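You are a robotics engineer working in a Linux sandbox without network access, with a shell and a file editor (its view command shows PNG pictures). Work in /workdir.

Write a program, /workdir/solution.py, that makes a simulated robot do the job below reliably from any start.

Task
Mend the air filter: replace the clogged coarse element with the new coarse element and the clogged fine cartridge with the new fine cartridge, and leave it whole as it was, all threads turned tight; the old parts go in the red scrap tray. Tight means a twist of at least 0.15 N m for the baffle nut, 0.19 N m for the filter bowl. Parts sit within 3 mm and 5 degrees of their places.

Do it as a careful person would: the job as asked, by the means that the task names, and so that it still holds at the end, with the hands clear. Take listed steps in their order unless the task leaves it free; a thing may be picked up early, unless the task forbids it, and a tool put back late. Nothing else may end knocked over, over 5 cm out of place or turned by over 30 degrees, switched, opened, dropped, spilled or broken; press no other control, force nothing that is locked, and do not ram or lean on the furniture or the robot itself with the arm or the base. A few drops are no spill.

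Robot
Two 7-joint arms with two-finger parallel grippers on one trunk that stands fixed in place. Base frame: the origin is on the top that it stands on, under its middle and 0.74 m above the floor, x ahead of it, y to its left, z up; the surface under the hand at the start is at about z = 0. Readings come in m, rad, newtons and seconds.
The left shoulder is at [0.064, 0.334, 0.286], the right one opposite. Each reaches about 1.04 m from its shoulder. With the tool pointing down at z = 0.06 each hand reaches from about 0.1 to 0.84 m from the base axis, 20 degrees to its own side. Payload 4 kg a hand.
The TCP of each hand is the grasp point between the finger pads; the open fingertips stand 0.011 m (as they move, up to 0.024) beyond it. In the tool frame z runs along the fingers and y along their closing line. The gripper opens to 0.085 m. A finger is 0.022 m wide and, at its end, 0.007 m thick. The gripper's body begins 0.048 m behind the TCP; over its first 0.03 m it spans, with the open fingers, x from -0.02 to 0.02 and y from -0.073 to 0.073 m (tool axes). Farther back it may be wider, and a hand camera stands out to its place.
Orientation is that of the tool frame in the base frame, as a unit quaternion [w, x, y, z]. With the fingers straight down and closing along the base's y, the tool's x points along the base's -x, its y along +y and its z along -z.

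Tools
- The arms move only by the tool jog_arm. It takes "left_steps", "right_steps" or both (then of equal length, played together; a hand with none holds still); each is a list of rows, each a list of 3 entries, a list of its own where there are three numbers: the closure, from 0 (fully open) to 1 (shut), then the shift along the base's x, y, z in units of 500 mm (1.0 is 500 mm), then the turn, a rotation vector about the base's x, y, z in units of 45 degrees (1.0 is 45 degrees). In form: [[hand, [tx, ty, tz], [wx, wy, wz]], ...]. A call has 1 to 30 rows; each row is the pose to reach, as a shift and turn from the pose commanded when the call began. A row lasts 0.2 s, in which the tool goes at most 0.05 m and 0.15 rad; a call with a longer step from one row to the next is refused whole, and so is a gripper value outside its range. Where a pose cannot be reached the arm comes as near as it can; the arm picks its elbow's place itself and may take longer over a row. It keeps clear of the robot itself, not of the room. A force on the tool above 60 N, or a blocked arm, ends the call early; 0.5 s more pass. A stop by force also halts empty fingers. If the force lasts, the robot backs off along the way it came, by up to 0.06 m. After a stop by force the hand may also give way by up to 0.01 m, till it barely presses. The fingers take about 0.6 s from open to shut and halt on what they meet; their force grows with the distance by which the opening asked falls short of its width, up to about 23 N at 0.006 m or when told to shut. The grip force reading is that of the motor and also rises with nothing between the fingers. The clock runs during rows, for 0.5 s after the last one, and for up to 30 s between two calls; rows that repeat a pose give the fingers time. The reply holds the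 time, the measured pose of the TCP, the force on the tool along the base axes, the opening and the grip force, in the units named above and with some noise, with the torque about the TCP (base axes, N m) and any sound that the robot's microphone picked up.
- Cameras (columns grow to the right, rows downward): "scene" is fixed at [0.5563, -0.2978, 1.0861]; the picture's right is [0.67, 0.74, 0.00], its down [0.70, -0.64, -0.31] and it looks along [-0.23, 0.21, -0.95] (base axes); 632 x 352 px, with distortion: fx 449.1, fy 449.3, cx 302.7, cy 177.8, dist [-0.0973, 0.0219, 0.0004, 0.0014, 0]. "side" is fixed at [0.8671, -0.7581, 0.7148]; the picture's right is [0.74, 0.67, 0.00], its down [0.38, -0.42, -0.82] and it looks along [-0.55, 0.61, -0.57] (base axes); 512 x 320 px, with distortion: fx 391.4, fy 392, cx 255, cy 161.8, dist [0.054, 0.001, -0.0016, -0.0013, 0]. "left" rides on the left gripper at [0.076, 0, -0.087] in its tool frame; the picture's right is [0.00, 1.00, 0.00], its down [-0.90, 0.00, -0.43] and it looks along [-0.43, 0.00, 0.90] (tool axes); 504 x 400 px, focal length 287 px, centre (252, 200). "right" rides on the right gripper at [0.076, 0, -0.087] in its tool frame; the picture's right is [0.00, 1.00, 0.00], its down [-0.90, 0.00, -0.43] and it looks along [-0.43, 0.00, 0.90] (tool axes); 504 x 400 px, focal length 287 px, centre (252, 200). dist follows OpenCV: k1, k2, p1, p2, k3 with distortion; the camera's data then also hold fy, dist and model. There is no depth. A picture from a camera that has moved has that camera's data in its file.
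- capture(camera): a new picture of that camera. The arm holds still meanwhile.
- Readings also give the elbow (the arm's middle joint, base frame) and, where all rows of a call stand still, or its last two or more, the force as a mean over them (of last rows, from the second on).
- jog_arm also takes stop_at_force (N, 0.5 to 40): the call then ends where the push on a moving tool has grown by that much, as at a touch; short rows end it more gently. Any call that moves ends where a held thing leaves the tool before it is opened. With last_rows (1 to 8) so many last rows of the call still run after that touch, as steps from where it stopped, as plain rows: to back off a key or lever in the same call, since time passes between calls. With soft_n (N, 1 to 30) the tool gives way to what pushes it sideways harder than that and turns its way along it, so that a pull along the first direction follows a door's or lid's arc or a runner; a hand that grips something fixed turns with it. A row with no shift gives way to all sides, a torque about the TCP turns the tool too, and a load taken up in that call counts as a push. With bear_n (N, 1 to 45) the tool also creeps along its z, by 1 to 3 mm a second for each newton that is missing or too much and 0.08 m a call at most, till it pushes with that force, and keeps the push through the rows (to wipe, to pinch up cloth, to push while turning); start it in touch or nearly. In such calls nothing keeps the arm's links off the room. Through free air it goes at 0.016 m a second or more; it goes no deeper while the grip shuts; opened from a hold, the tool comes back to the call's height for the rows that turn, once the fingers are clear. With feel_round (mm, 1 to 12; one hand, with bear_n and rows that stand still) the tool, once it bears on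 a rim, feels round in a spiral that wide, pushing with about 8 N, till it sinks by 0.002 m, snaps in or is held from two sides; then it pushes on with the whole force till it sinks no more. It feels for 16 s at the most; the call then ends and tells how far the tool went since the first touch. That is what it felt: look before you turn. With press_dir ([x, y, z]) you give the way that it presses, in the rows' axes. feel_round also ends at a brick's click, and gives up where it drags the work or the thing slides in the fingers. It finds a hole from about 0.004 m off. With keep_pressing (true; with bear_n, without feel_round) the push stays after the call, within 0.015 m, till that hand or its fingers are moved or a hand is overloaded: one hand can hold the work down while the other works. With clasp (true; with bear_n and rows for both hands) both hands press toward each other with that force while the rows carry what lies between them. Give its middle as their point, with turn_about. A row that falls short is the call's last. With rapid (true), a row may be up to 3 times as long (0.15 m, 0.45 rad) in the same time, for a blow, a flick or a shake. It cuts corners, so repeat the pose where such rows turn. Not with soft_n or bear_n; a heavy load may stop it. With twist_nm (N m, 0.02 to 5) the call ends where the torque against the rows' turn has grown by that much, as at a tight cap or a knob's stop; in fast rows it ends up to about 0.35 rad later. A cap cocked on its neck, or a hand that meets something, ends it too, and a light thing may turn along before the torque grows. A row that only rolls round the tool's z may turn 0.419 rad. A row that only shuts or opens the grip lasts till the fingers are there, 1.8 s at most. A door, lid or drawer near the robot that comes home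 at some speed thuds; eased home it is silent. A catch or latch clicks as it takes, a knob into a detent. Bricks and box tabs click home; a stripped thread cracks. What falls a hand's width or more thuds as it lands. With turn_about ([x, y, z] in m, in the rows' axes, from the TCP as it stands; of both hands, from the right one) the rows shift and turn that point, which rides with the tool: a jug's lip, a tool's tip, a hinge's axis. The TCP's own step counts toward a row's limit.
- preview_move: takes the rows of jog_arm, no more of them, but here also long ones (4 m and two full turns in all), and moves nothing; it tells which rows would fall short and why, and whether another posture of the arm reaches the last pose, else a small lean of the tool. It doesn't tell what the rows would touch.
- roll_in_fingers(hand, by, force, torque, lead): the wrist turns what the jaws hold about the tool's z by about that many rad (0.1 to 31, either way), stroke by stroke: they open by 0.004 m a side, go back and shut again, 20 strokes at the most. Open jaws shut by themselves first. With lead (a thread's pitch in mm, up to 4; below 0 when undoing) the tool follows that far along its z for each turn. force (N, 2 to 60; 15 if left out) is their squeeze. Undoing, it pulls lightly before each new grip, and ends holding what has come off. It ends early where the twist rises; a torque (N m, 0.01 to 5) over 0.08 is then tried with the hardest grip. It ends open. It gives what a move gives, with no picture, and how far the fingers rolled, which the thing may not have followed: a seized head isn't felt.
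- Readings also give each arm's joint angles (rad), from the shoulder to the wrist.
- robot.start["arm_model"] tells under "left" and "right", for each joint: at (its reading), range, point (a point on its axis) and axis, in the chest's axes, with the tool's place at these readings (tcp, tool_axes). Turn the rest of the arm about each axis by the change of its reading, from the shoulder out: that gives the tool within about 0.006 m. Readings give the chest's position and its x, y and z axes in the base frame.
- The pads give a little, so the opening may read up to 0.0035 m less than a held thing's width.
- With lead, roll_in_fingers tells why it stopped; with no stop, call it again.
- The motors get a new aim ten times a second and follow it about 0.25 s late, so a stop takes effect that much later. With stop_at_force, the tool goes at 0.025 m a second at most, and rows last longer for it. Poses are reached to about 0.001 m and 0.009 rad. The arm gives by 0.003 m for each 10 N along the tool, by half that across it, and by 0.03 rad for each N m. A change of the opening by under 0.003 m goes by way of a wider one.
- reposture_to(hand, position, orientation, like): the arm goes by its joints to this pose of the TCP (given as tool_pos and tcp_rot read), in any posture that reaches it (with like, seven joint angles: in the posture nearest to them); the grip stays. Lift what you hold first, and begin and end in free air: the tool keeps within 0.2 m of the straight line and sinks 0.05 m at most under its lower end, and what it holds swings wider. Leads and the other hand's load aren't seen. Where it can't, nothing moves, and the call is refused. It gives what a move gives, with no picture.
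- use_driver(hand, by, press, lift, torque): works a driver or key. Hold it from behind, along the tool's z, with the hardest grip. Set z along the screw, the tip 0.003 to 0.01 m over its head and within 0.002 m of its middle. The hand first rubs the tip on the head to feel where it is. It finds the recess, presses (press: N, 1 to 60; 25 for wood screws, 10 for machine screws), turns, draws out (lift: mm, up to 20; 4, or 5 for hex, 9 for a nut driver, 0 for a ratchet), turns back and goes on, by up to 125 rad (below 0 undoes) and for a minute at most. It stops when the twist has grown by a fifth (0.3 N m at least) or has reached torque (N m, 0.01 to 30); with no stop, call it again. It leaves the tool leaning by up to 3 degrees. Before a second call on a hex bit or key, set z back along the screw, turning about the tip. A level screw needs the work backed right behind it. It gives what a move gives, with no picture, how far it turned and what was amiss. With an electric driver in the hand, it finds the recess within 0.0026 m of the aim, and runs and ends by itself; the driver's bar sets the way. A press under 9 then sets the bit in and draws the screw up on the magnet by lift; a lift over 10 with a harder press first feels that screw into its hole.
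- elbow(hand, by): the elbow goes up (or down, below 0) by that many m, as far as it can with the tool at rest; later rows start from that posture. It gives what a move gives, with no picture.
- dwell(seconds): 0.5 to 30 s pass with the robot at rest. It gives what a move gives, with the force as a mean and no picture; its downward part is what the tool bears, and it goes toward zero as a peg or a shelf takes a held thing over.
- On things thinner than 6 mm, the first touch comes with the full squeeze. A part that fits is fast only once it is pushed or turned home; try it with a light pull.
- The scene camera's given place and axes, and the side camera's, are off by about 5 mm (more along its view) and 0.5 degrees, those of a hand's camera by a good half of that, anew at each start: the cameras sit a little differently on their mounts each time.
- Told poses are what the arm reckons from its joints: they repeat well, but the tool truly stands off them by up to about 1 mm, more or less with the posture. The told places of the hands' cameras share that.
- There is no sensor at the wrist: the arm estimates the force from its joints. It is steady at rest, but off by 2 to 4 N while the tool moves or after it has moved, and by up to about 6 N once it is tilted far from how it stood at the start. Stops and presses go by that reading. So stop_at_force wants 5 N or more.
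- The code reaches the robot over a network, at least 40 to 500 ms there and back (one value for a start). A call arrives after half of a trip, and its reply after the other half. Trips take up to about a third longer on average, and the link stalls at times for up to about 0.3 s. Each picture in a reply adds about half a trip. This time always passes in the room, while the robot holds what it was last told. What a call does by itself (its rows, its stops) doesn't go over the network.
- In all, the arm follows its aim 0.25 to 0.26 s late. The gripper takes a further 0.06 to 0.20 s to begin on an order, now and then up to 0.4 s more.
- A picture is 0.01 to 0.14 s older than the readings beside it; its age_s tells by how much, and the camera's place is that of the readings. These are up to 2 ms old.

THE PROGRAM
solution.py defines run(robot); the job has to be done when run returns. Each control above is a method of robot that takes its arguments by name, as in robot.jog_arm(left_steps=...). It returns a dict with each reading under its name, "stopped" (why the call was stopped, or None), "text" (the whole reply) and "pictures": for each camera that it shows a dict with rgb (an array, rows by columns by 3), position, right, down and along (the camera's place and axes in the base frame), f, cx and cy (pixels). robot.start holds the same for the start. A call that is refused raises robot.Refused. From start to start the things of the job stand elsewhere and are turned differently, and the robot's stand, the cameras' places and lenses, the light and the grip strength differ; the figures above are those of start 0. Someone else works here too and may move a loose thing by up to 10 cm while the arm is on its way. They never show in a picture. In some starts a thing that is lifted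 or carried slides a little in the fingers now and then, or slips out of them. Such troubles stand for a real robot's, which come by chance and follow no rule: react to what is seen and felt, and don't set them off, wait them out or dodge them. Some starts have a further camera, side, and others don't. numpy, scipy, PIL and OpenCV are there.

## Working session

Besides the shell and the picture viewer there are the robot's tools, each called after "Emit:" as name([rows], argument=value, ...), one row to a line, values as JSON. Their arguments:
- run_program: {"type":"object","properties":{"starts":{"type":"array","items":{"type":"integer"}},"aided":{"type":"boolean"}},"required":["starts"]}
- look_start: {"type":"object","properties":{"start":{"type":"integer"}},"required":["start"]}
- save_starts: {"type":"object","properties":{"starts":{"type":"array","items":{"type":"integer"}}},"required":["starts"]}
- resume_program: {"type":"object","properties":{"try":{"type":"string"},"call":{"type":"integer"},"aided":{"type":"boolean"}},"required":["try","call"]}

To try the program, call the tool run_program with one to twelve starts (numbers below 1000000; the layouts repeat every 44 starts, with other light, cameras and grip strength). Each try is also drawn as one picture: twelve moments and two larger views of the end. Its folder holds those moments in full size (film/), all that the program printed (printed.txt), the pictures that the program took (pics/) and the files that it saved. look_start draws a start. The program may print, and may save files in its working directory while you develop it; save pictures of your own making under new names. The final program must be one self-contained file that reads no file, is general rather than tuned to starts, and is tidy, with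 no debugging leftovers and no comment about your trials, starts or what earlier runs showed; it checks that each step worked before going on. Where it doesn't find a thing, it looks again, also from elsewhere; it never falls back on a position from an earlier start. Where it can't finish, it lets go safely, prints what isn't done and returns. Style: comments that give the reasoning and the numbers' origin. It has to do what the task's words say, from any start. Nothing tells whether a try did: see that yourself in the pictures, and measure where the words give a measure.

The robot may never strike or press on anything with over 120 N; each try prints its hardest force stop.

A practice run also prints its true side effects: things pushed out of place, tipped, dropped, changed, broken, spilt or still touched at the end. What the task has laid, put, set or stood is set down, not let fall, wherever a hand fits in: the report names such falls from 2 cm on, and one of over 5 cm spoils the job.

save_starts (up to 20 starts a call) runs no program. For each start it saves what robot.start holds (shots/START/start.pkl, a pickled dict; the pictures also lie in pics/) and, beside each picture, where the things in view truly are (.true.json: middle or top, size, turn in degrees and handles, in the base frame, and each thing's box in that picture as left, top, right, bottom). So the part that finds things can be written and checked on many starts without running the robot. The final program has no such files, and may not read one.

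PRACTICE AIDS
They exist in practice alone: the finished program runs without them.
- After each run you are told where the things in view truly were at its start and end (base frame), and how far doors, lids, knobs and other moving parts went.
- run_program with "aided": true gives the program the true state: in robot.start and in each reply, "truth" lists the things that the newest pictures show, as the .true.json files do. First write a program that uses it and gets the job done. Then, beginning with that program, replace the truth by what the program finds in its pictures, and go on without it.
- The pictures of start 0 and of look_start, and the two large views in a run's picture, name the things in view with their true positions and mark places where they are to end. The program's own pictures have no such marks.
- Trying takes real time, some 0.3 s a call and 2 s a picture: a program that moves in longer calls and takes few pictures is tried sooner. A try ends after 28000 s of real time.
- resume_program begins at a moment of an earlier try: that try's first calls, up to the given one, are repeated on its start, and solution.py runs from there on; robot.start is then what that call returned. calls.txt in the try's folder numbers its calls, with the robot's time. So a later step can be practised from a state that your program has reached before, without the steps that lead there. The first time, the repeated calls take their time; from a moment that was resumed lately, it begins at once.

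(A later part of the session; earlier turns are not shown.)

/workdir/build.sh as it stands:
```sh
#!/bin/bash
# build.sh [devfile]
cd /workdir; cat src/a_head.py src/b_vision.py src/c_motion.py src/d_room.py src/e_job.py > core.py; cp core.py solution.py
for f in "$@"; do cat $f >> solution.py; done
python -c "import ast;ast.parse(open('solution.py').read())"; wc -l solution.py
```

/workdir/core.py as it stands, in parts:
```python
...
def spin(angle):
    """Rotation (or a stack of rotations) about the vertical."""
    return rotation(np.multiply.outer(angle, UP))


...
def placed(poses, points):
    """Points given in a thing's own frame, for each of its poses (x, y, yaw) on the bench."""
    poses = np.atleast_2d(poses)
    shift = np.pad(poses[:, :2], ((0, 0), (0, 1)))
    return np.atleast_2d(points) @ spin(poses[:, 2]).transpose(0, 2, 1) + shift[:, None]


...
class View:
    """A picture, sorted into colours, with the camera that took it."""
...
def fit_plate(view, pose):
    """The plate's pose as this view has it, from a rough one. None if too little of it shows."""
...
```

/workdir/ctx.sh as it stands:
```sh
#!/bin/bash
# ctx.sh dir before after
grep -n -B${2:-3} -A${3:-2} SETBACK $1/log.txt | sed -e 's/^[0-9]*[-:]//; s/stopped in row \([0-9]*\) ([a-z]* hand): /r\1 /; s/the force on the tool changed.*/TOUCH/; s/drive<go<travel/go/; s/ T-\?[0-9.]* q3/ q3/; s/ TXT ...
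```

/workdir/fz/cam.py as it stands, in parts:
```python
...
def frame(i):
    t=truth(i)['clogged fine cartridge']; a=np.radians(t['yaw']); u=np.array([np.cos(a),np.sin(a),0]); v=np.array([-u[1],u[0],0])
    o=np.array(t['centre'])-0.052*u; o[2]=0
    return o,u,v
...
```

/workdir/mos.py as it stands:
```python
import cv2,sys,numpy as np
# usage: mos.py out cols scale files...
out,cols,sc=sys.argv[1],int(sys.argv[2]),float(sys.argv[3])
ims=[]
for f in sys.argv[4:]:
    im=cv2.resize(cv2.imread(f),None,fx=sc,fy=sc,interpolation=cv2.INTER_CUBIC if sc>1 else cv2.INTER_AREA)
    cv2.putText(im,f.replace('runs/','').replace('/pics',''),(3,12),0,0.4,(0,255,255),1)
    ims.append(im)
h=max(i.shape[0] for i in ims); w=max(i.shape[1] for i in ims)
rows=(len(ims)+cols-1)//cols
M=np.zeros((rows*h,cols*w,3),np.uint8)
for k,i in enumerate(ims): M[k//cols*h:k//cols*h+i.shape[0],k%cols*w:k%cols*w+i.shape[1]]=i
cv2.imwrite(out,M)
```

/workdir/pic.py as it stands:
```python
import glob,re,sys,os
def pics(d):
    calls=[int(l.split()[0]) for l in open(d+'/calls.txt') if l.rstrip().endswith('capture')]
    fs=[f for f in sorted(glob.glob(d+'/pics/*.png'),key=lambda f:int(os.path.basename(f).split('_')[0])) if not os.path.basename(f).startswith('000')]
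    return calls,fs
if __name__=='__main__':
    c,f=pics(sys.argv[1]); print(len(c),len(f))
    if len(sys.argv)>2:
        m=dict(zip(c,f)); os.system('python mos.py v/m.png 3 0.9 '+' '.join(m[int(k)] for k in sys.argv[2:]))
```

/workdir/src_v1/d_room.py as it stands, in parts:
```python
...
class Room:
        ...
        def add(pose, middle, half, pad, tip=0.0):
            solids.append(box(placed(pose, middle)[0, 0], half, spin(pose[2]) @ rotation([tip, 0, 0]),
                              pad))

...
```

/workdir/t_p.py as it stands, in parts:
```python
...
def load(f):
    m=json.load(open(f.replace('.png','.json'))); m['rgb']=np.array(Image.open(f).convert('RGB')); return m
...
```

Emit:
run_program(starts=[1,1003,19,2,3,4,8,9,11,13,14,15], aided=true)

```text
start 1: the program ran to its end; ended at 1080 s after 359 calls; force stops 0; side effects: none; picture: runs/026_start1/film.png
truly, at the start (base frame, m): new coarse element middle [0.09, 0.148, 0.017], turned -34.0 degrees; new fine cartridge middle [0.107, 0.258, 0.028], turned 112.0 degrees; baffle nut middle [0.2, -0.018, 0.102], turned -90.0 degrees; filter bowl middle [0.2, -0.018, 0.109], turned -90.0 degrees; filter bowl middle [0.2, -0.122, 0.109], turned -90.0 degrees; clogged coarse element middle [0.2, -0.018, 0.079], turned -90.0 degrees; clogged fine cartridge middle [0.2, -0.122, 0.09], turned -90.0 degrees; red scrap tray top [0.205, -0.33, 0.004], turned -90.0 degrees; filter leaflet middle [0.488, -0.097, 0.133], turned -87.0 degrees; red scrap tray middle [0.205, -0.33, 0.018], turned -90.0 degrees
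truly, at the end (base frame, m): new coarse element middle [0.2, -0.018, 0.079], turned -64.0 degrees; new fine cartridge middle [0.2, -0.122, 0.09], turned -180.0 degrees; baffle nut middle [0.2, -0.018, 0.102], turned -52.0 degrees; filter bowl middle [0.2, -0.018, 0.109], turned 14.0 degrees; filter bowl middle [0.2, -0.122, 0.109], turned 136.0 degrees; clogged coarse element middle [0.206, -0.309, 0.021], turned -100.0 degrees; clogged fine cartridge middle [0.208, -0.37, 0.032], turned -147.0 degrees; red scrap tray top [0.205, -0.33, 0.004], turned -90.0 degrees; filter leaflet middle [0.488, -0.097, 0.133], turned -87.0 degrees; red scrap tray middle [0.205, -0.33, 0.018], turned -90.0 degrees
Setback: the baffle nut slipped out of the fingers
Setback: the new cartridge slipped out of the fingers
Both inserts are replaced, all threads are tight, the old parts are in the tray.
t 1080 calls 359

start 1003: the program ran to its end; ended at 817 s after 284 calls; force stops 0; side effects: none; picture: runs/026_start1003/film.png
truly, at the start (base frame, m): new coarse element middle [0.104, -0.239, 0.017], turned 150.0 degrees; new fine cartridge middle [0.205, -0.066, 0.028], turned -69.0 degrees; baffle nut middle [0.318, -0.1, 0.102], turned 0.0 degrees; filter bowl middle [0.318, -0.1, 0.109], turned 0.0 degrees; filter bowl middle [0.422, -0.1, 0.109], turned 0.0 degrees; clogged coarse element middle [0.318, -0.1, 0.079], turned 0.0 degrees; clogged fine cartridge middle [0.422, -0.1, 0.09], turned 0.0 degrees; red scrap tray top [0.63, -0.095, 0.004], turned 0.0 degrees; filter leaflet middle [0.388, 0.12, 0.133], turned -3.0 degrees; red scrap tray middle [0.63, -0.095, 0.018], turned 0.0 degrees
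truly, at the end (base frame, m): new coarse element middle [0.318, -0.099, 0.079], turned 118.0 degrees; new fine cartridge middle [0.422, -0.101, 0.09], turned -126.0 degrees; baffle nut middle [0.318, -0.1, 0.102], turned 14.0 degrees; filter bowl middle [0.318, -0.1, 0.109], turned 100.0 degrees; filter bowl middle [0.422, -0.1, 0.109], turned 87.0 degrees; clogged coarse element middle [0.613, -0.094, 0.021], turned -11.0 degrees; clogged fine cartridge middle [0.671, -0.097, 0.032], turned -74.0 degrees; red scrap tray top [0.63, -0.095, 0.004], turned 0.0 degrees; filter leaflet middle [0.388, 0.12, 0.133], turned -3.0 degrees; red scrap tray middle [0.63, -0.095, 0.018], turned 0.0 degrees
Setback: the baffle nut slipped out of the fingers
Both inserts are replaced, all threads are tight, the old parts are in the tray.
t 816 calls 284

start 19: the program ran to its end; ended at 1022 s after 351 calls; force stops 0; side effects: none; picture: runs/026_start19/film.png
truly, at the start (base frame, m): new coarse element middle [0.102, -0.23, 0.017], turned 138.0 degrees; new fine cartridge middle [0.158, 0.182, 0.028], turned 166.0 degrees; baffle nut middle [0.2, -0.118, 0.102], turned -90.0 degrees; filter bowl middle [0.2, -0.118, 0.109], turned -90.0 degrees; filter bowl middle [0.2, -0.222, 0.109], turned -90.0 degrees; clogged coarse element middle [0.2, -0.118, 0.079], turned -90.0 degrees; clogged fine cartridge middle [0.2, -0.222, 0.09], turned -90.0 degrees; red scrap tray top [0.205, -0.43, 0.004], turned -90.0 degrees; filter leaflet middle [0.476, -0.159, 0.133], turned -103.0 degrees; red scrap tray middle [0.205, -0.43, 0.018], turned -90.0 degrees
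truly, at the end (base frame, m): new coarse element middle [0.199, -0.118, 0.079], turned -26.0 degrees; new fine cartridge middle [0.2, -0.222, 0.09], turned 106.0 degrees; baffle nut middle [0.2, -0.118, 0.102], turned -78.0 degrees; filter bowl middle [0.2, -0.118, 0.109], turned -80.0 degrees; filter bowl middle [0.2, -0.222, 0.109], turned 37.0 degrees; clogged coarse element middle [0.204, -0.428, 0.021], turned -145.0 degrees; clogged fine cartridge middle [0.219, -0.37, 0.032], turned -140.0 degrees; red scrap tray top [0.205, -0.43, 0.004], turned -90.0 degrees; filter leaflet middle [0.476, -0.159, 0.133], turned -103.0 degrees; red scrap tray middle [0.205, -0.43, 0.018], turned -90.0 degrees
Setback: the left arm has no free way to [ 0.19 -0.37  0.1 ]
Setback: the left arm has no free way to [ 0.19 -0.36  0.1 ]
Setback: the fine filter's bowl slipped out of the fingers
Both inserts are replaced, all threads are tight, the old parts are in the tray.
t 1022 calls 351

start 2: the program ran to its end; ended at 813 s after 271 calls; force stops 0; side effects: none; picture: runs/026_start2/film.png
truly, at the start (base frame, m): new coarse element middle [0.3, 0.085, 0.017], turned -27.0 degrees; new fine cartridge middle [0.148, 0.262, 0.028], turned -126.0 degrees; baffle nut middle [0.2, 0.082, 0.102], turned -90.0 degrees; filter bowl middle [0.2, 0.082, 0.109], turned -90.0 degrees; filter bowl middle [0.2, -0.022, 0.109], turned -90.0 degrees; clogged coarse element middle [0.2, 0.082, 0.079], turned -90.0 degrees; clogged fine cartridge middle [0.2, -0.022, 0.09], turned -90.0 degrees; red scrap tray top [0.205, -0.23, 0.004], turned -90.0 degrees; filter leaflet middle [0.512, -0.007, 0.133], turned -83.0 degrees; red scrap tray middle [0.205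, -0.23, 0.018], turned -90.0 degrees
truly, at the end (base frame, m): new coarse element middle [0.2, 0.083, 0.079], turned -18.0 degrees; new fine cartridge middle [0.2, -0.022, 0.09], turned -91.0 degrees; baffle nut middle [0.2, 0.082, 0.102], turned -132.0 degrees; filter bowl middle [0.2, 0.082, 0.109], turned -91.0 degrees; filter bowl middle [0.2, -0.022, 0.109], turned 1.0 degrees; clogged coarse element middle [0.221, -0.212, 0.021], turned 159.0 degrees; clogged fine cartridge middle [0.207, -0.18, 0.032], turned -90.0 degrees; red scrap tray top [0.205, -0.23, 0.004], turned -90.0 degrees; filter leaflet middle [0.512, -0.007, 0.133], turned -83.0 degrees; red scrap tray middle [0.205, -0.23, 0.018], turned -90.0 degrees
Both inserts are replaced, all threads are tight, the old parts are in the tray.
t 813 calls 271

start 3: the program ran to its end; ended at 796 s after 287 calls; force stops 0; side effects: none; picture: runs/026_start3/film.png
truly, at the start (base frame, m): new coarse element middle [0.284, 0.215, 0.017], turned 7.0 degrees; new fine cartridge middle [0.196, 0.144, 0.028], turned -71.0 degrees; baffle nut middle [0.2, -0.018, 0.102], turned -90.0 degrees; filter bowl middle [0.2, -0.018, 0.109], turned -90.0 degrees; filter bowl middle [0.2, -0.122, 0.109], turned -90.0 degrees; clogged coarse element middle [0.2, -0.018, 0.079], turned -90.0 degrees; clogged fine cartridge middle [0.2, -0.122, 0.09], turned -90.0 degrees; red scrap tray top [0.205, -0.33, 0.004], turned -90.0 degrees; filter leaflet middle [0.489, -0.104, 0.133], turned -103.0 degrees; red scrap tray middle [0.205, -0.33, 0.018], turned -90.0 degrees
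truly, at the end (base frame, m): new coarse element middle [0.2, -0.017, 0.079], turned -16.0 degrees; new fine cartridge middle [0.2, -0.121, 0.09], turned -162.0 degrees; baffle nut middle [0.2, -0.018, 0.102], turned 33.0 degrees; filter bowl middle [0.2, -0.018, 0.109], turned 79.0 degrees; filter bowl middle [0.2, -0.122, 0.109], turned 102.0 degrees; clogged coarse element middle [0.207, -0.313, 0.021], turned -100.0 degrees; clogged fine cartridge middle [0.206, -0.373, 0.032], turned -146.0 degrees; red scrap tray top [0.205, -0.33, 0.004], turned -90.0 degrees; filter leaflet middle [0.489, -0.104, 0.133], turned -103.0 degrees; red scrap tray middle [0.205, -0.33, 0.018], turned -90.0 degrees
Both inserts are replaced, all threads are tight, the old parts are in the tray.
t 796 calls 287

start 4: the program ran to its end; ended at 764 s after 256 calls; force stops 0; side effects: none; picture: runs/026_start4/film.png
truly, at the start (base frame, m): new coarse element middle [0.103, 0.139, 0.017], turned 14.0 degrees; new fine cartridge middle [0.203, 0.284, 0.028], turned -131.0 degrees; baffle nut middle [0.2, 0.132, 0.102], turned -90.0 degrees; filter bowl middle [0.2, 0.132, 0.109], turned -90.0 degrees; filter bowl middle [0.2, 0.028, 0.109], turned -90.0 degrees; clogged coarse element middle [0.2, 0.132, 0.079], turned -90.0 degrees; clogged fine cartridge middle [0.2, 0.028, 0.09], turned -90.0 degrees; red scrap tray top [0.205, -0.18, 0.004], turned -90.0 degrees; filter leaflet middle [0.5, 0.216, 0.133], turned -94.0 degrees; parts bin middle [0.6, 0.54, 0.063], turned -87.0 degrees
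truly, at the end (base frame, m): new coarse element middle [0.2, 0.133, 0.079], turned 2.0 degrees; new fine cartridge middle [0.201, 0.028, 0.09], turned -120.0 degrees; baffle nut middle [0.2, 0.132, 0.102], turned -77.0 degrees; filter bowl middle [0.2, 0.132, 0.109], turned 54.0 degrees; filter bowl middle [0.2, 0.028, 0.109], turned 13.0 degrees; clogged coarse element middle [0.222, -0.14, 0.021], turned -169.0 degrees; clogged fine cartridge middle [0.198, -0.208, 0.032], turned -135.0 degrees; red scrap tray top [0.205, -0.18, 0.004], turned -90.0 degrees; filter leaflet middle [0.5, 0.216, 0.133], turned -94.0 degrees; red scrap tray middle [0.205, -0.18, 0.018], turned -90.0 degrees
Both inserts are replaced, all threads are tight, the old parts are in the tray.
t 764 calls 256

start 8: the program ran to its end; ended at 730 s after 298 calls; force stops 0; side effects: none; picture: runs/026_start8/film.png
truly, at the start (base frame, m): new coarse element middle [0.281, 0.034, 0.017], turned 154.0 degrees; new fine cartridge middle [0.198, 0.247, 0.028], turned -96.0 degrees; baffle nut middle [0.15, 0.132, 0.102], turned -90.0 degrees; filter bowl middle [0.15, 0.132, 0.109], turned -90.0 degrees; filter bowl middle [0.15, 0.028, 0.109], turned -90.0 degrees; clogged coarse element middle [0.15, 0.132, 0.079], turned -90.0 degrees; clogged fine cartridge middle [0.15, 0.028, 0.09], turned -90.0 degrees; red scrap tray top [0.155, -0.18, 0.004], turned -90.0 degrees; filter leaflet middle [0.478, 0.042, 0.133], turned -82.0 degrees
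truly, at the end (base frame, m): new coarse element middle [0.149, 0.132, 0.079], turned 145.0 degrees; new fine cartridge middle [0.198, 0.247, 0.028], turned -96.0 degrees; baffle nut middle [0.15, 0.132, 0.102], turned -118.0 degrees; filter bowl middle [0.28, 0.141, 0.047], turned -55.0 degrees; filter bowl middle [0.3, -0.04, 0.047], turned -79.0 degrees; clogged coarse element middle [0.157, -0.148, 0.021], turned -111.0 degrees; clogged fine cartridge middle [0.321, -0.181, 0.028], turned 144.0 degrees; red scrap tray top [0.155, -0.181, 0.004], turned -90.0 degrees; red scrap tray middle [0.155, -0.181, 0.018], turned -90.0 degrees; filter leaflet middle [0.478, 0.042, 0.133], turned -82.0 degrees
Setback: there is no place for the clogged cartridge
Setback: jog_arm was refused: row 6 steps farther than a row can; nothing moved
Setback: the left hand fell short of [ 0.152 -0.159  0.068]
Setback: the left hand fell short of [ 0.152 -0.16   0.068]
Setback: the left hand fell short of [ 0.154 -0.159  0.068]
Setback: the left hand fell short of [ 0.152 -0.159  0.069]
Setback: the left hand fell short of [ 0.151 -0.158  0.068]
Setback: the left hand fell short of [ 0.152 -0.159  0.068]
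Not done: put the clogged cartridge in the tray; fit the new cartridge; tighten the fine filter's bowl; tighten the coarse filter's bowl.
t 730 calls 298

start 9: the program ran to its end; ended at 866 s after 303 calls; force stops 1, the hardest at 63 N; side effects: none; picture: runs/026_start9/film.png
truly, at the start (base frame, m): new coarse element middle [0.213, 0.015, 0.017], turned -92.0 degrees; new fine cartridge middle [0.268, -0.226, 0.028], turned -82.0 degrees; baffle nut middle [0.318, -0.1, 0.102], turned 0.0 degrees; filter bowl middle [0.318, -0.1, 0.109], turned 0.0 degrees; filter bowl middle [0.422, -0.1, 0.109], turned 0.0 degrees; clogged coarse element middle [0.318, -0.1, 0.079], turned 0.0 degrees; clogged fine cartridge middle [0.422, -0.1, 0.09], turned 0.0 degrees; red scrap tray top [0.63, -0.095, 0.004], turned 0.0 degrees; filter leaflet middle [0.489, 0.127, 0.133], turned -2.0 degrees
truly, at the end (base frame, m): new coarse element middle [0.317, -0.1, 0.079], turned 157.0 degrees; new fine cartridge middle [0.422, -0.099, 0.09], turned -70.0 degrees; baffle nut middle [0.318, -0.1, 0.102], turned 61.0 degrees; filter bowl middle [0.318, -0.1, 0.109], turned 48.0 degrees; filter bowl middle [0.422, -0.1, 0.109], turned 113.0 degrees; clogged coarse element middle [0.605, -0.096, 0.021], turned -11.0 degrees; clogged fine cartridge middle [0.662, -0.092, 0.032], turned -81.0 degrees; red scrap tray top [0.63, -0.095, 0.004], turned 0.0 degrees; filter leaflet middle [0.489, 0.127, 0.133], turned -2.0 degrees; red scrap tray middle [0.63, -0.095, 0.018], turned 0.0 degrees
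Setback: stopped in row 11 (right hand): the force on the tool passed its limit at 63 N (the readings are from after the stop); the commanded pose is now the measured one
Setback: the right hand fell short of [ 0.298 -0.099  0.116]
Setback: the right hand fell short of [ 0.298 -0.099  0.116]
Setback: the new cartridge slipped out of the fingers
Both inserts are replaced, all threads are tight, the old parts are in the tray.
t 866 calls 303

start 11: the program ran to its end; ended at 836 s after 277 calls; force stops 0; side effects: none; picture: runs/026_start11/film.png
truly, at the start (base frame, m): new coarse element middle [0.497, -0.24, 0.017], turned 164.0 degrees; new fine cartridge middle [0.111, -0.045, 0.028], turned -153.0 degrees; baffle nut middle [0.318, -0.1, 0.102], turned 0.0 degrees; filter bowl middle [0.318, -0.1, 0.109], turned 0.0 degrees; filter bowl middle [0.422, -0.1, 0.109], turned 0.0 degrees; clogged coarse element middle [0.318, -0.1, 0.079], turned 0.0 degrees; clogged fine cartridge middle [0.422, -0.1, 0.09], turned 0.0 degrees; red scrap tray top [0.63, -0.095, 0.004], turned 0.0 degrees; filter leaflet middle [0.442, 0.173, 0.133], turned 16.0 degrees; red scrap tray middle [0.63, -0.095, 0.018], turned 0.0 degrees
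truly, at the end (base frame, m): new coarse element middle [0.318, -0.1, 0.079], turned -153.0 degrees; new fine cartridge middle [0.423, -0.1, 0.09], turned -90.0 degrees; baffle nut middle [0.318, -0.1, 0.102], turned -36.0 degrees; filter bowl middle [0.318, -0.1, 0.109], turned -22.0 degrees; filter bowl middle [0.422, -0.1, 0.109], turned 141.0 degrees; clogged coarse element middle [0.607, -0.095, 0.021], turned -11.0 degrees; clogged fine cartridge middle [0.669, -0.093, 0.032], turned -79.0 degrees; red scrap tray top [0.63, -0.095, 0.004], turned 0.0 degrees; filter leaflet middle [0.442, 0.173, 0.133], turned 16.0 degrees; red scrap tray middle [0.63, -0.095, 0.018], turned 0.0 degrees
Setback: the fingers shut to 0.000 m, not on the new cartridge
Both inserts are replaced, all threads are tight, the old parts are in the tray.
t 836 calls 277

start 13: the program ran to its end; ended at 832 s after 272 calls; force stops 0; side effects: none; picture: runs/026_start13/film.png
truly, at the start (base frame, m): new coarse element middle [0.151, 0.211, 0.017], turned -123.0 degrees; new fine cartridge middle [0.296, 0.027, 0.028], turned -175.0 degrees; baffle nut middle [0.2, 0.082, 0.102], turned -90.0 degrees; filter bowl middle [0.2, 0.082, 0.109], turned -90.0 degrees; filter bowl middle [0.2, -0.022, 0.109], turned -90.0 degrees; clogged coarse element middle [0.2, 0.082, 0.079], turned -90.0 degrees; clogged fine cartridge middle [0.2, -0.022, 0.09], turned -90.0 degrees; red scrap tray top [0.205, -0.23, 0.004], turned -90.0 degrees; filter leaflet middle [0.481, -0.05, 0.133], turned -78.0 degrees
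truly, at the end (base frame, m): new coarse element middle [0.201, 0.082, 0.079], turned -26.0 degrees; new fine cartridge middle [0.2, -0.022, 0.09], turned -164.0 degrees; baffle nut middle [0.2, 0.082, 0.102], turned -143.0 degrees; filter bowl middle [0.2, 0.082, 0.109], turned 88.0 degrees; filter bowl middle [0.2, -0.022, 0.109], turned 63.0 degrees; clogged coarse element middle [0.222, -0.211, 0.021], turned 160.0 degrees; clogged fine cartridge middle [0.206, -0.178, 0.032], turned -67.0 degrees; red scrap tray top [0.205, -0.23, 0.004], turned -90.0 degrees; filter leaflet middle [0.481, -0.05, 0.133], turned -78.0 degrees; red scrap tray middle [0.205, -0.23, 0.018], turned -90.0 degrees
Setback: the fingers shut to 0.000 m, not on the new element
Both inserts are replaced, all threads are tight, the old parts are in the tray.
t 832 calls 272

start 14: the program ran to its end; ended at 866 s after 279 calls; force stops 0; side effects: none; picture: runs/026_start14/film.png
truly, at the start (base frame, m): new coarse element middle [0.153, 0.011, 0.017], turned 113.0 degrees; new fine cartridge middle [0.116, -0.094, 0.028], turned 46.0 degrees; baffle nut middle [0.318, -0.1, 0.102], turned 0.0 degrees; filter bowl middle [0.318, -0.1, 0.109], turned 0.0 degrees; filter bowl middle [0.422, -0.1, 0.109], turned 0.0 degrees; clogged coarse element middle [0.318, -0.1, 0.079], turned 0.0 degrees; clogged fine cartridge middle [0.422, -0.1, 0.09], turned 0.0 degrees; red scrap tray top [0.63, -0.095, 0.004], turned 0.0 degrees; filter leaflet middle [0.471, 0.151, 0.133], turned 14.0 degrees; red scrap tray middle [0.63, -0.095, 0.018], turned 0.0 degrees
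truly, at the end (base frame, m): new coarse element middle [0.318, -0.1, 0.079], turned 67.0 degrees; new fine cartridge middle [0.422, -0.099, 0.09], turned -13.0 degrees; baffle nut middle [0.318, -0.1, 0.102], turned -27.0 degrees; filter bowl middle [0.318, -0.1, 0.109], turned 20.0 degrees; filter bowl middle [0.422, -0.1, 0.109], turned 124.0 degrees; clogged coarse element middle [0.614, -0.096, 0.021], turned -11.0 degrees; clogged fine cartridge middle [0.673, -0.096, 0.032], turned -68.0 degrees; red scrap tray top [0.63, -0.095, 0.004], turned 0.0 degrees; filter leaflet middle [0.471, 0.151, 0.133], turned 14.0 degrees; red scrap tray middle [0.63, -0.095, 0.018], turned 0.0 degrees
Both inserts are replaced, all threads are tight, the old parts are in the tray.
t 866 calls 279

start 15: the program ran to its end; ended at 953 s after 333 calls; force stops 0; side effects: none; picture: runs/026_start15/film.png
truly, at the start (base frame, m): new coarse element middle [0.229, 0.331, 0.017], turned 14.0 degrees; new fine cartridge middle [0.097, 0.096, 0.028], turned -141.0 degrees; baffle nut middle [0.2, 0.132, 0.102], turned -90.0 degrees; filter bowl middle [0.2, 0.132, 0.109], turned -90.0 degrees; filter bowl middle [0.2, 0.028, 0.109], turned -90.0 degrees; clogged coarse element middle [0.2, 0.132, 0.079], turned -90.0 degrees; clogged fine cartridge middle [0.2, 0.028, 0.09], turned -90.0 degrees; red scrap tray top [0.205, -0.18, 0.004], turned -90.0 degrees; filter leaflet middle [0.499, 0.182, 0.133], turned -86.0 degrees; parts bin middle [0.6, 0.54, 0.063], turned -87.0 degrees; red scrap tray middle [0.205, -0.18, 0.018], turned -90.0 degrees
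truly, at the end (base frame, m): new coarse element middle [0.201, 0.133, 0.079], turned 91.0 degrees; new fine cartridge middle [0.199, 0.028, 0.09], turned 175.0 degrees; baffle nut middle [0.2, 0.132, 0.102], turned 87.0 degrees; filter bowl middle [0.2, 0.132, 0.109], turned -79.0 degrees; filter bowl middle [0.2, 0.028, 0.109], turned 43.0 degrees; clogged coarse element middle [0.219, -0.136, 0.021], turned -179.0 degrees; clogged fine cartridge middle [0.207, -0.202, 0.032], turned -169.0 degrees; red scrap tray top [0.205, -0.18, 0.004], turned -90.0 degrees; filter leaflet middle [0.499, 0.182, 0.133], turned -86.0 degrees; red scrap tray middle [0.205, -0.18, 0.018], turned -90.0 degrees
Setback: the new element slipped out of the fingers
Setback: the fingers shut to 0.006 m, not on the new element
Both inserts are replaced, all threads are tight, the old parts are in the tray.
t 952 calls 333
```

```bash
cd /workdir; ./ctx.sh runs/026_start8 9 2 | head -60; echo =====; ./ctx.sh runs/026_start9 5 3 | head -40
```

```text
STEP scrap ['clogged cartridge']
155  487.6 open<approach<take_off<scrap r p(0.2999 -0.0407 0.1194) y-1.17 tl0.003 o0.0455 F(-0 -1 -2) q3 -0.04 q7 1.06 n1
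156  489.5 go<approach r p(0.1499 0.0273 0.1575) y-0.79 tl0.004 o0.0455 F(1 2 1) q3 -0.18 q7 0.94 n6
157  492.3 probe<descend<take_off<scrap r p(0.1501 0.0267 0.1057) y-0.79 tl0.003 o0.0455 F(2 0 1) q3 -0.17 q7 0.91 n2
158  494.0 shut<take_off<scrap r p(0.1501 0.0266 0.1054) y-0.79 tl0.003 o0.0273 F(2 0 1) q3 -0.17 q7 0.91 n1
159  496.8 probe<take_off<scrap r p(0.1503 0.0274 0.1585) y-0.79 tl0.004 o0.0273 F(-0 0 -1) q3 -0.20 q7 0.94 n3
160  502.1 go<set_down r p(0.1976 -0.1422 0.1092) y-2.85 tl0.147 o0.0273 F(0 0 -0) q3 0.28 q7 -0.22 n21
161  503.4 go<set_down r p(0.1947 -0.1637 0.1044) y-3.14 tl0.158 o0.0273 F(2 1 1) q3 0.34 q7 -0.39 n3
162  503.4 capture<look<look_around<set_down capture {'camera': 'right'}
SETBACK there is no place for the clogged cartridge
RECOVER
163  508.2 probe<rise<recover<recover r p(0.1947 -0.1638 0.1947) y-3.14 tl0.156 o0.0273 F(2 -1 -1) q3 0.36 q7 -0.64 n5
-
169  516.6 go<set_down r p(0.3200 -0.1802 0.1091) y-2.75 tl0.002 o0.0273 F(0 -1 0) q3 -0.01 q7 -0.13 n1
170  517.9 glide<touch_down<set_down<put_aside r p(0.3195 -0.1799 0.0633) y-2.75 tl0.002 o0.0273 F(2 1 0) q3 -0.01 q7 -0.14 n3
171  519.7 probe<lower<touch_down<set_down r p(0.3200 -0.1795 0.0437) y-2.75 tl0.002 o0.0273 F(0 0 2) q3 -0.01 q7 -0.14 n2 STOP r2 TOUCH
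172  520.8 open<let_go<touch_down<set_down r p(0.3200 -0.1795 0.0436) y-2.75 tl0.002 o0.0439 F(1 0 2) q3 -0.01 q7 -0.14 n1
173  521.8 glide<let_go<touch_down<set_down r p(0.3192 -0.1797 0.1090) y-2.75 tl0.006 o0.0439 F(0 0 -1) q3 -0.01 q7 -0.14 n2
174  523.5 open<approach<fetch<scrap l p(-0.1488 0.6940 0.4400) y0.56 tl0.004 o0.0504 F(2 1 0) q3 0.11 q7 -1.58 n1
175  526.2 drive<go<make_way<travel r p(0.4799 -0.3312 0.3398) y3.13 tl0.003 o0.0439 F(1 0 -1) q3 0.18 q7 0.04 n9
176  531.9 go<approach l p(0.5211 0.5328 0.3820) y-1.38 tl0.013 o0.0504 F(1 -1 0) q3 -0.51 q7 -1.52 n21
177 REFUSED jog_arm row 6 steps farther than a row can; nothing moved
SETBACK jog_arm was refused: row 6 steps farther than a row can; nothing moved
RECOVER
178  534.5 go<approach l:repo p(0.5221 0.5323 0.4123) y-1.38 tl0.013 o0.0504 F(0 0 -0) q3 -0.49 q7 -1.50
-
183  544.4 go<approach l p(0.3190 -0.1809 0.1353) y2.62 tl0.002 o0.0504 F(0 1 -0) q3 -0.02 q7 -0.59 n1
184  548.7 probe<descend<grasp<fetch l p(0.3181 -0.1810 0.0436) y2.63 tl0.002 o0.0504 F(0 3 1) q3 -0.02 q7 -0.60 n3
185  550.0 shut<grasp<fetch<scrap l p(0.3182 -0.1811 0.0438) y2.63 tl0.002 o0.0273 F(-0 2 0) q3 -0.02 q7 -0.60 n1
186  551.4 glide<grasp<fetch<scrap l p(0.3188 -0.1812 0.1041) y2.63 tl0.002 o0.0273 F(-0 1 -1) q3 -0.02 q7 -0.59 n4
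187  553.9 drive<go<make_way<travel r p(0.2532 -0.3822 0.4396) y2.87 tl0.006 o0.0439 F(1 0 1) q3 0.19 q7 -0.11 n7
188  556.3 go<set_down l p(0.1546 -0.1708 0.1030) y2.36 tl0.006 o0.0273 F(1 1 -1) q3 -0.09 q7 -0.67 n9
189  556.3 capture<look<look_around<set_down capture {'camera': 'left'}
190  557.6 go<set_down l p(0.1522 -0.1589 0.1022) y2.36 tl0.000 o0.0273 F(1 1 -0) q3 -0.09 q7 -0.66 n1
191  558.7 glide<touch_down<set_down<scrap l p(0.1524 -0.1610 0.0813) y2.36 tl0.006 o0.0273 F(-1 7 28) q3 -0.09 q7 -0.67 n2
SETBACK the left hand fell short of [ 0.152 -0.159  0.068]
RECOVER
192  562.9 probe<rise<recover<recover l p(0.1522 -0.1593 0.1575) y2.36 tl0.002 o0.0273 F(-1 0 -2) q3 -0.08 q7 -0.64 n5
SETBACK the left hand fell short of [ 0.152 -0.161  0.171]
193  565.5 go<set_down l p(0.3191 -0.1798 0.1085) y2.36 tl0.002 o0.0273 F(-0 -0 -2) q3 -0.07 q7 -0.35 n9
194  565.5 capture<look<look_around<set_down capture {'camera': 'left'}
-
   SPOT clogged cartridge True [ 0.3196 -0.1813  0.0275] [0. 0. 1.] err [-1.4 -1.3 -0.5]
203  576.2 go<approach l p(0.3198 -0.1813 0.1350) y2.35 tl0.004 o0.0504 F(2 0 -2) q3 -0.08 q7 -0.35 n1
204  580.5 probe<descend<grasp<fetch l p(0.3194 -0.1811 0.0438) y2.35 tl0.003 o0.0504 F(-0 -0 -0) q3 -0.07 q7 -0.36 n3
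205  582.3 shut<grasp<fetch<scrap l p(0.3195 -0.1811 0.0442) y2.35 tl0.004 o0.0273 F(-0 0 1) q3 -0.07 q7 -0.36 n1
206  583.7 glide<grasp<fetch<scrap l p(0.3192 -0.1812 0.1044) y2.35 tl0.004 o0.0273 F(1 1 -0) q3 -0.08 q7 -0.36 n4
207  586.6 go<set_down l p(0.1523 -0.1596 0.1036) y2.36 tl0.008 o0.0273 F(1 -1 -1) q3 -0.09 q7 -0.64 n9
208  586.6 capture<look<look_around<set_down capture {'camera': 'left'}
209  587.9 go<set_down l p(0.1518 -0.1605 0.1027) y2.36 tl0.008 o0.0273 F(-0 -1 -1) q3 -0.08 q7 -0.65 n1
210  589.1 glide<touch_down<set_down<scrap l p(0.1514 -0.1613 0.0819) y2.36 tl0.007 o0.0276 F(-1 7 28) q3 -0.08 q7 -0.66 n2
SETBACK the left hand fell short of [ 0.152 -0.16   0.068]
RECOVER
211  593.3 probe<rise<recover<recover l p(0.1519 -0.1603 0.1590) y2.36 tl0.004 o0.0273 F(0 -1 -3) q3 -0.09 q7 -0.65 n5
SETBACK the left hand fell short of [ 0.151 -0.161  0.172]
212  596.0 go<set_down l p(0.3192 -0.1796 0.1079) y2.35 tl0.008 o0.0273 F(0 -0 -1) q3 -0.08 q7 -0.36 n9
213  596.8 glide<go l p(0.3204 -0.1803 0.1102) y2.35 tl0.003 o0.0273 F(2 2 -0) q3 -0.09 q7 -0.35 n1
-
   SPOT clogged cartridge True [ 0.3188 -0.1807  0.0275] [0. 0. 1.] err [-2.2 -0.7 -0.5]
223  607.3 go<approach l p(0.3185 -0.1805 0.1347) y2.36 tl0.004 o0.0504 F(-0 0 -0) q3 -0.09 q7 -0.36 n1
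=====
STEP remove ["coarse filter's bowl"]
  9   25.1 go<approach cpu2 r p(0.2981 -0.0989 0.1966) y-2.74 tl0.003 o0.0673 F(0 1 -0) q3 0.01 q7 -0.37 n1
 10   29.0 probe<descend<take_off<remove r p(0.2980 -0.0989 0.1161) y-2.75 tl0.003 o0.0673 F(0 2 2) q3 0.00 q7 -0.37 n3
 11   31.0 shut<take_off<remove r p(0.2998 -0.1065 0.1181) y-2.76 tl0.006 o0.0446 F(5 -13 7) q3 0.01 q7 -0.37 n1
 12   34.1 regrip<feel_axis<take_off<remove r p(0.2953 -0.1424 0.1174) y-1.30 tl0.057 o0.0252 F(0 1 -0) q3 -0.41 q7 0.92 n11 STOP r11 the force on the tool passed its limit
SETBACK r11 the force on the tool passed its limit at 63 N (the readings are from after the stop); the commanded pose is now the measured one
RECOVER
 13   35.2 open<recover<recover r p(0.2979 -0.1431 0.1180) y-1.29 tl0.058 o0.0508 F(3 -1 1) q3 -0.41 q7 0.93 n1
 14   39.5 probe<rise<recover<recover r p(0.2948 -0.1432 0.2074) y-1.28 tl0.062 o0.0504 F(-1 2 0) q3 -0.47 q7 1.06 n3
-
 16   45.7 go<approach r:repo p(0.2978 -0.0991 0.1968) y-2.75 tl0.004 o0.0662 F(-1 2 -1) q3 -0.02 q7 -0.38
 17   46.6 glide<go r p(0.2978 -0.0993 0.1968) y-2.75 tl0.004 o0.0662 F(-1 2 -2) q3 -0.02 q7 -0.38 n1
 18   50.5 probe<descend<take_off<remove r p(0.2976 -0.0994 0.1159) y-2.75 tl0.006 o0.0662 F(1 1 -0) q3 -0.02 q7 -0.40 n3
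 19   52.3 shut<take_off<remove r p(0.2997 -0.1064 0.1178) y-2.76 tl0.011 o0.0454 F(6 -16 1) q3 -0.01 q7 -0.39 n1
 20   56.2 regrip<feel_axis<take_off<remove r p(0.3137 -0.0900 0.1185) y-1.17 tl0.016 o0.0479 F(27 14 -1) q3 -0.41 q7 0.94 n11
SETBACK the right hand fell short of [ 0.298 -0.099  0.116]
RECOVER
 21   57.8 open<recover<recover r p(0.3139 -0.0898 0.1185) y-1.17 tl0.016 o0.0641 F(-0 1 0) q3 -0.42 q7 0.94 n1
 22   59.7 probe<rise<recover<recover r p(0.3065 -0.0949 0.1355) y-1.18 tl0.006 o0.0644 F(2 1 -1) q3 -0.44 q7 0.96 n3 STOP r1 TOUCH
-
 24   66.1 go<approach r:repo p(0.2891 -0.0984 0.2223) y-1.74 tl0.089 o0.0641 F(0 1 -1) q3 -0.26 q7 0.43
 25   69.2 go<approach r:repo p(0.2973 -0.0996 0.1972) y-2.75 tl0.002 o0.0641 F(-1 2 0) q3 -0.04 q7 -0.38
 26   70.1 glide<go r p(0.2982 -0.0991 0.1964) y-2.75 tl0.002 o0.0641 F(-1 2 -1) q3 -0.04 q7 -0.38 n1
 27   74.1 probe<descend<take_off<remove r p(0.2979 -0.0988 0.1161) y-2.75 tl0.000 o0.0641 F(-0 0 -0) q3 0.00 q7 -0.37 n3
 28   76.0 shut<take_off<remove r p(0.2983 -0.1070 0.1173) y-2.77 tl0.010 o0.0443 F(2 -12 2) q3 0.01 q7 -0.39 n1
SETBACK the right hand fell short of [ 0.298 -0.099  0.116]
RECOVER
 29   77.8 open<recover<recover r p(0.2983 -0.1071 0.1173) y-2.77 tl0.010 o0.0608 F(-1 2 -1) q3 0.02 q7 -0.39 n1
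 30   82.0 probe<rise<recover<recover r p(0.2976 -0.0986 0.2063) y-2.75 tl0.006 o0.0608 F(0 2 -0) q3 -0.00 q7 -0.38 n3
SETBACK the right hand fell short of [ 0.298 -0.107  0.207]
   SPOT new element True [0.2249 0.0121 0.017 ] [0. 0. 1.] err [11.9 -2.9  0. ]
   SPOT new cartridge True [ 0.2716 -0.2276  0.0275] [0. 0. 1.] err [ 3.6 -1.6 -0.5]
   ROOM plate [ 0.3753 -0.1022 -0.0125] coarse [ 0.3234 -0.1015  0.    ] tray [ 0.63723647 -0.09901683 -0.02      ] leaf [ 0.49065378  0.02983682 -0.053125  ] bin [-0.12821601
-
215  629.4 go<approach r p(0.1750 0.0198 0.1344) y-1.77 tl0.004 o0.0518 F(-2 2 -1) q3 -0.20 q7 0.01 n8
216  633.8 probe<descend<grasp<fetch r p(0.1751 0.0198 0.0441) y-1.77 tl0.004 o0.0518 F(-1 2 -1) q3 -0.15 q7 -0.05 n3
217  635.0 shut<grasp<fetch<fit r p(0.1750 0.0197 0.0439) y-1.77 tl0.004 o0.0277 F(-2 2 -1) q3 -0.14 q7 -0.05 n1
218  638.8 regrip<grasp<fetch<fit r p(0.1757 0.0203 0.0442) y2.95 tl0.003 o0.0277 F(-0 1 -1) q3 0.27 q7 -1.12 n11
219  640.2 glide<grasp<fetch<fit r p(0.1753 0.0204 0.1044) y2.95 tl0.003 o0.0000 F(-1 2 -1) q3 0.34 q7 -1.19 n4
SETBACK the new cartridge slipped out of the fingers
```

```bash
cd /workdir && grep -n "SPOT clogged el\|ROOM" runs/026_start8/log.txt | cut -c1-150 | head; grep "ROOM" runs/026_start9/log.txt | cut -c1-120; grep -h "^  [4-8] " runs/026_start9/log.txt | cut -c1-120; python - <<'EOF'
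import pic,os
c,f=pic.pics('runs/026_start9'); c8,f8=pic.pics('runs/026_start8'); m=dict(zip(c8,f8))
os.system('python mos.py v/m.png 3 0.9 '+' '.join([f[2],m[162],m[189]])); print(f[:3])
EOF
```

```text
4:   ROOM plate [0.1563 0.0874 4.7349] coarse [0.1552 0.1393 0.    ] tray [ 0.15884498 -0.17391552  1.53329633] leaf [0.38637516 0.03651896 4.84113898
15:   ROOM plate [0.1537 0.0765 4.7199] coarse [0.1533 0.1285 0.    ] tray [ 0.15884498 -0.17391552  1.53329633] leaf [0.38759177 0.0295309  4.8742639
81:   SPOT clogged element True [ 0.1615 -0.1453  0.021 ] [0. 0. 1.] err [ 5.5 -0.3  0. ]
167:   SPOT clogged element False False False err False
208:   SPOT clogged element True [ 0.1507 -0.0426  0.022 ] [0. 0. 1.] err [ -5.3 102.4   1. ]
   ROOM plate [ 0.3759 -0.1014 -0.0025] coarse [ 0.3239 -0.1013  0.    ] tray [ 0.63723647 -0.09814183 -0.02      ] leaf
   ROOM plate [ 0.3497 -0.0995 -0.0053] coarse [ 0.2977 -0.0992  0.    ] tray [ 0.61120956 -0.09336705 -0.01      ] leaf
   ROOM plate [ 0.3753 -0.1022 -0.0125] coarse [ 0.3234 -0.1015  0.    ] tray [ 0.63723647 -0.09901683 -0.02      ] leaf
   ROOM plate [ 3.695e-01 -9.590e-02 -3.000e-04] coarse [ 0.3175 -0.0959  0.    ] tray [ 0.62998454 -0.09100907  0.     
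  4   20.7 drive<go<travel<approach r:repo p(0.3239 -0.1015 0.1969) y-2.75 tl0.002 o0.0673 F(-0 1 -0) T0.09 q3 0.03 q7 -
  5   21.6 glide<drive<go<travel r p(0.3239 -0.1014 0.1971) y-2.75 tl0.000 o0.0673 F(-0 1 -0) T0.08 q3 0.03 q7 -0.31 n1
  6   21.6 capture<prepare capture {'camera': 'scene'}
  7   21.6 capture<prepare capture {'camera': 'side'}
  8   21.6 capture<prepare capture {'camera': 'right'}Traceback (most recent call last):
  File "<stdin>", line 3, in <module>
KeyError: 189
```

View /workdir/v/m.png

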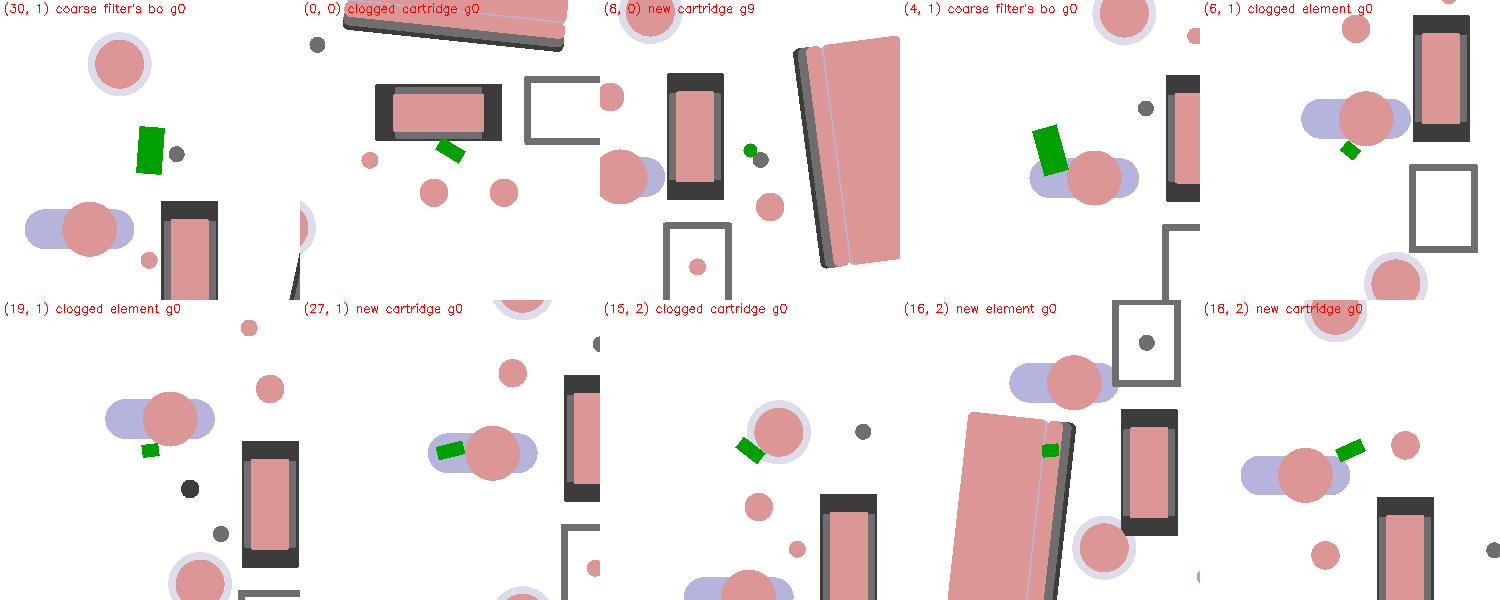

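```bash
cd /workdir && python - <<'EOF'
import pic,os
c,f=pic.pics('runs/026_start9'); c8,f8=pic.pics('runs/026_start8'); m=dict(zip(c8,f8))
os.system('python mos.py v/m.png 3 0.9 '+' '.join([f[2],m[162],m[188]])); print(f[:3])
EOF
```

```text
['runs/026_start9/pics/008_scene.png', 'runs/026_start9/pics/009_side.png', 'runs/026_start9/pics/010_right.png']
```

View /workdir/v/m.png

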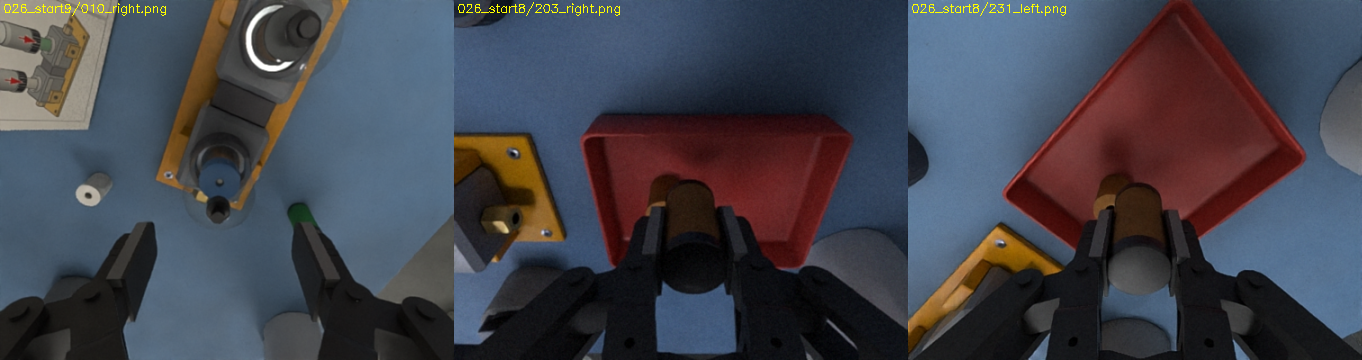

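```bash
cd /workdir && cat > t_pl.py <<'EOF'
import glob,re,json,sys,numpy as np,cam,pic
from core import *
def views():
    for d in sorted(glob.glob('runs/0*_start*')):
        try: c,f=pic.pics(d)
        except Exception: continue
        i=int(d.split('start')[1]); 
        for x in f[:4]:
            if 'left' in x or 'right' in x:
                p=cam.load(x); o,u,v=cam.frame(i%44)
                if abs(p['position'][2]-0.284)<0.01 and np.linalg.norm(np.array(p['position'][:2])-(o-0.052*u)[:2])<0.1: yield d,x,p,np.r_[o[:2],np.arctan2(u[1],u[0])]
                break
if __name__=='__main__':
    seen=set(); rng=np.random.default_rng(0); E=[]
    for d,x,p,t in views():
        key=(d.split('_')[1],tuple(np.round(p['position'],2)))
        if key in seen: continue
        seen.add(key); v=View(p); es=[]
        for k in range(8):
            f=fit_plate(v,t+rng.normal(size=3)*[0.006,0.006,0.02])
            es.append(np.full(2,99.) if f is None else 1000*((placed(f,[-0.052,0,0])-placed(t,[-0.052,0,0]))[0,0]@spin(t[2]))[:2])
        es=np.array(es); E.append(es)
        if np.abs(es).max()>6: print(x,es.round(0).astype(int).tolist())
    E=np.array(E); print(len(E),'med',np.median(np.abs(E),axis=(0,1)),'p90',np.percentile(np.abs(E),90,axis=(0,1)),'>8',(np.abs(E).max(-1)>8).mean())
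EOF
./build.sh; python t_pl.py
```

```text
2082 solution.py
runs/022_start105/pics/009_right.png [[-5, 0], [-4, -1], [-22, 0], [-6, 0], [-5, 0], [-22, 0], [-22, 0], [-4, -1]]
runs/022_start12/pics/009_right.png [[-3, 2], [-2, 2], [-2, 2], [-2, 2], [-3, 2], [-2, 2], [-14, 2], [-3, 2]]
runs/024_start1002/pics/009_right.png [[-1, -1], [-1, -1], [-1, -1], [-1, -1], [-12, 0], [-1, -1], [-1, -1], [-1, -1]]
runs/026_start11/pics/010_right.png [[-21, 3], [-21, 3], [-3, 3], [-3, 3], [-3, 3], [-2, 3], [-3, 3], [-3, 3]]
runs/026_start9/pics/010_right.png [[-6, 0], [-18, 1], [-7, 1], [-7, 1], [-7, 1], [-7, 1], [-6, 1], [-18, 1]]
32 med [1.63614312 1.7656857 ] p90 [5.24835034 3.3940833 ] >8 0.03515625
```

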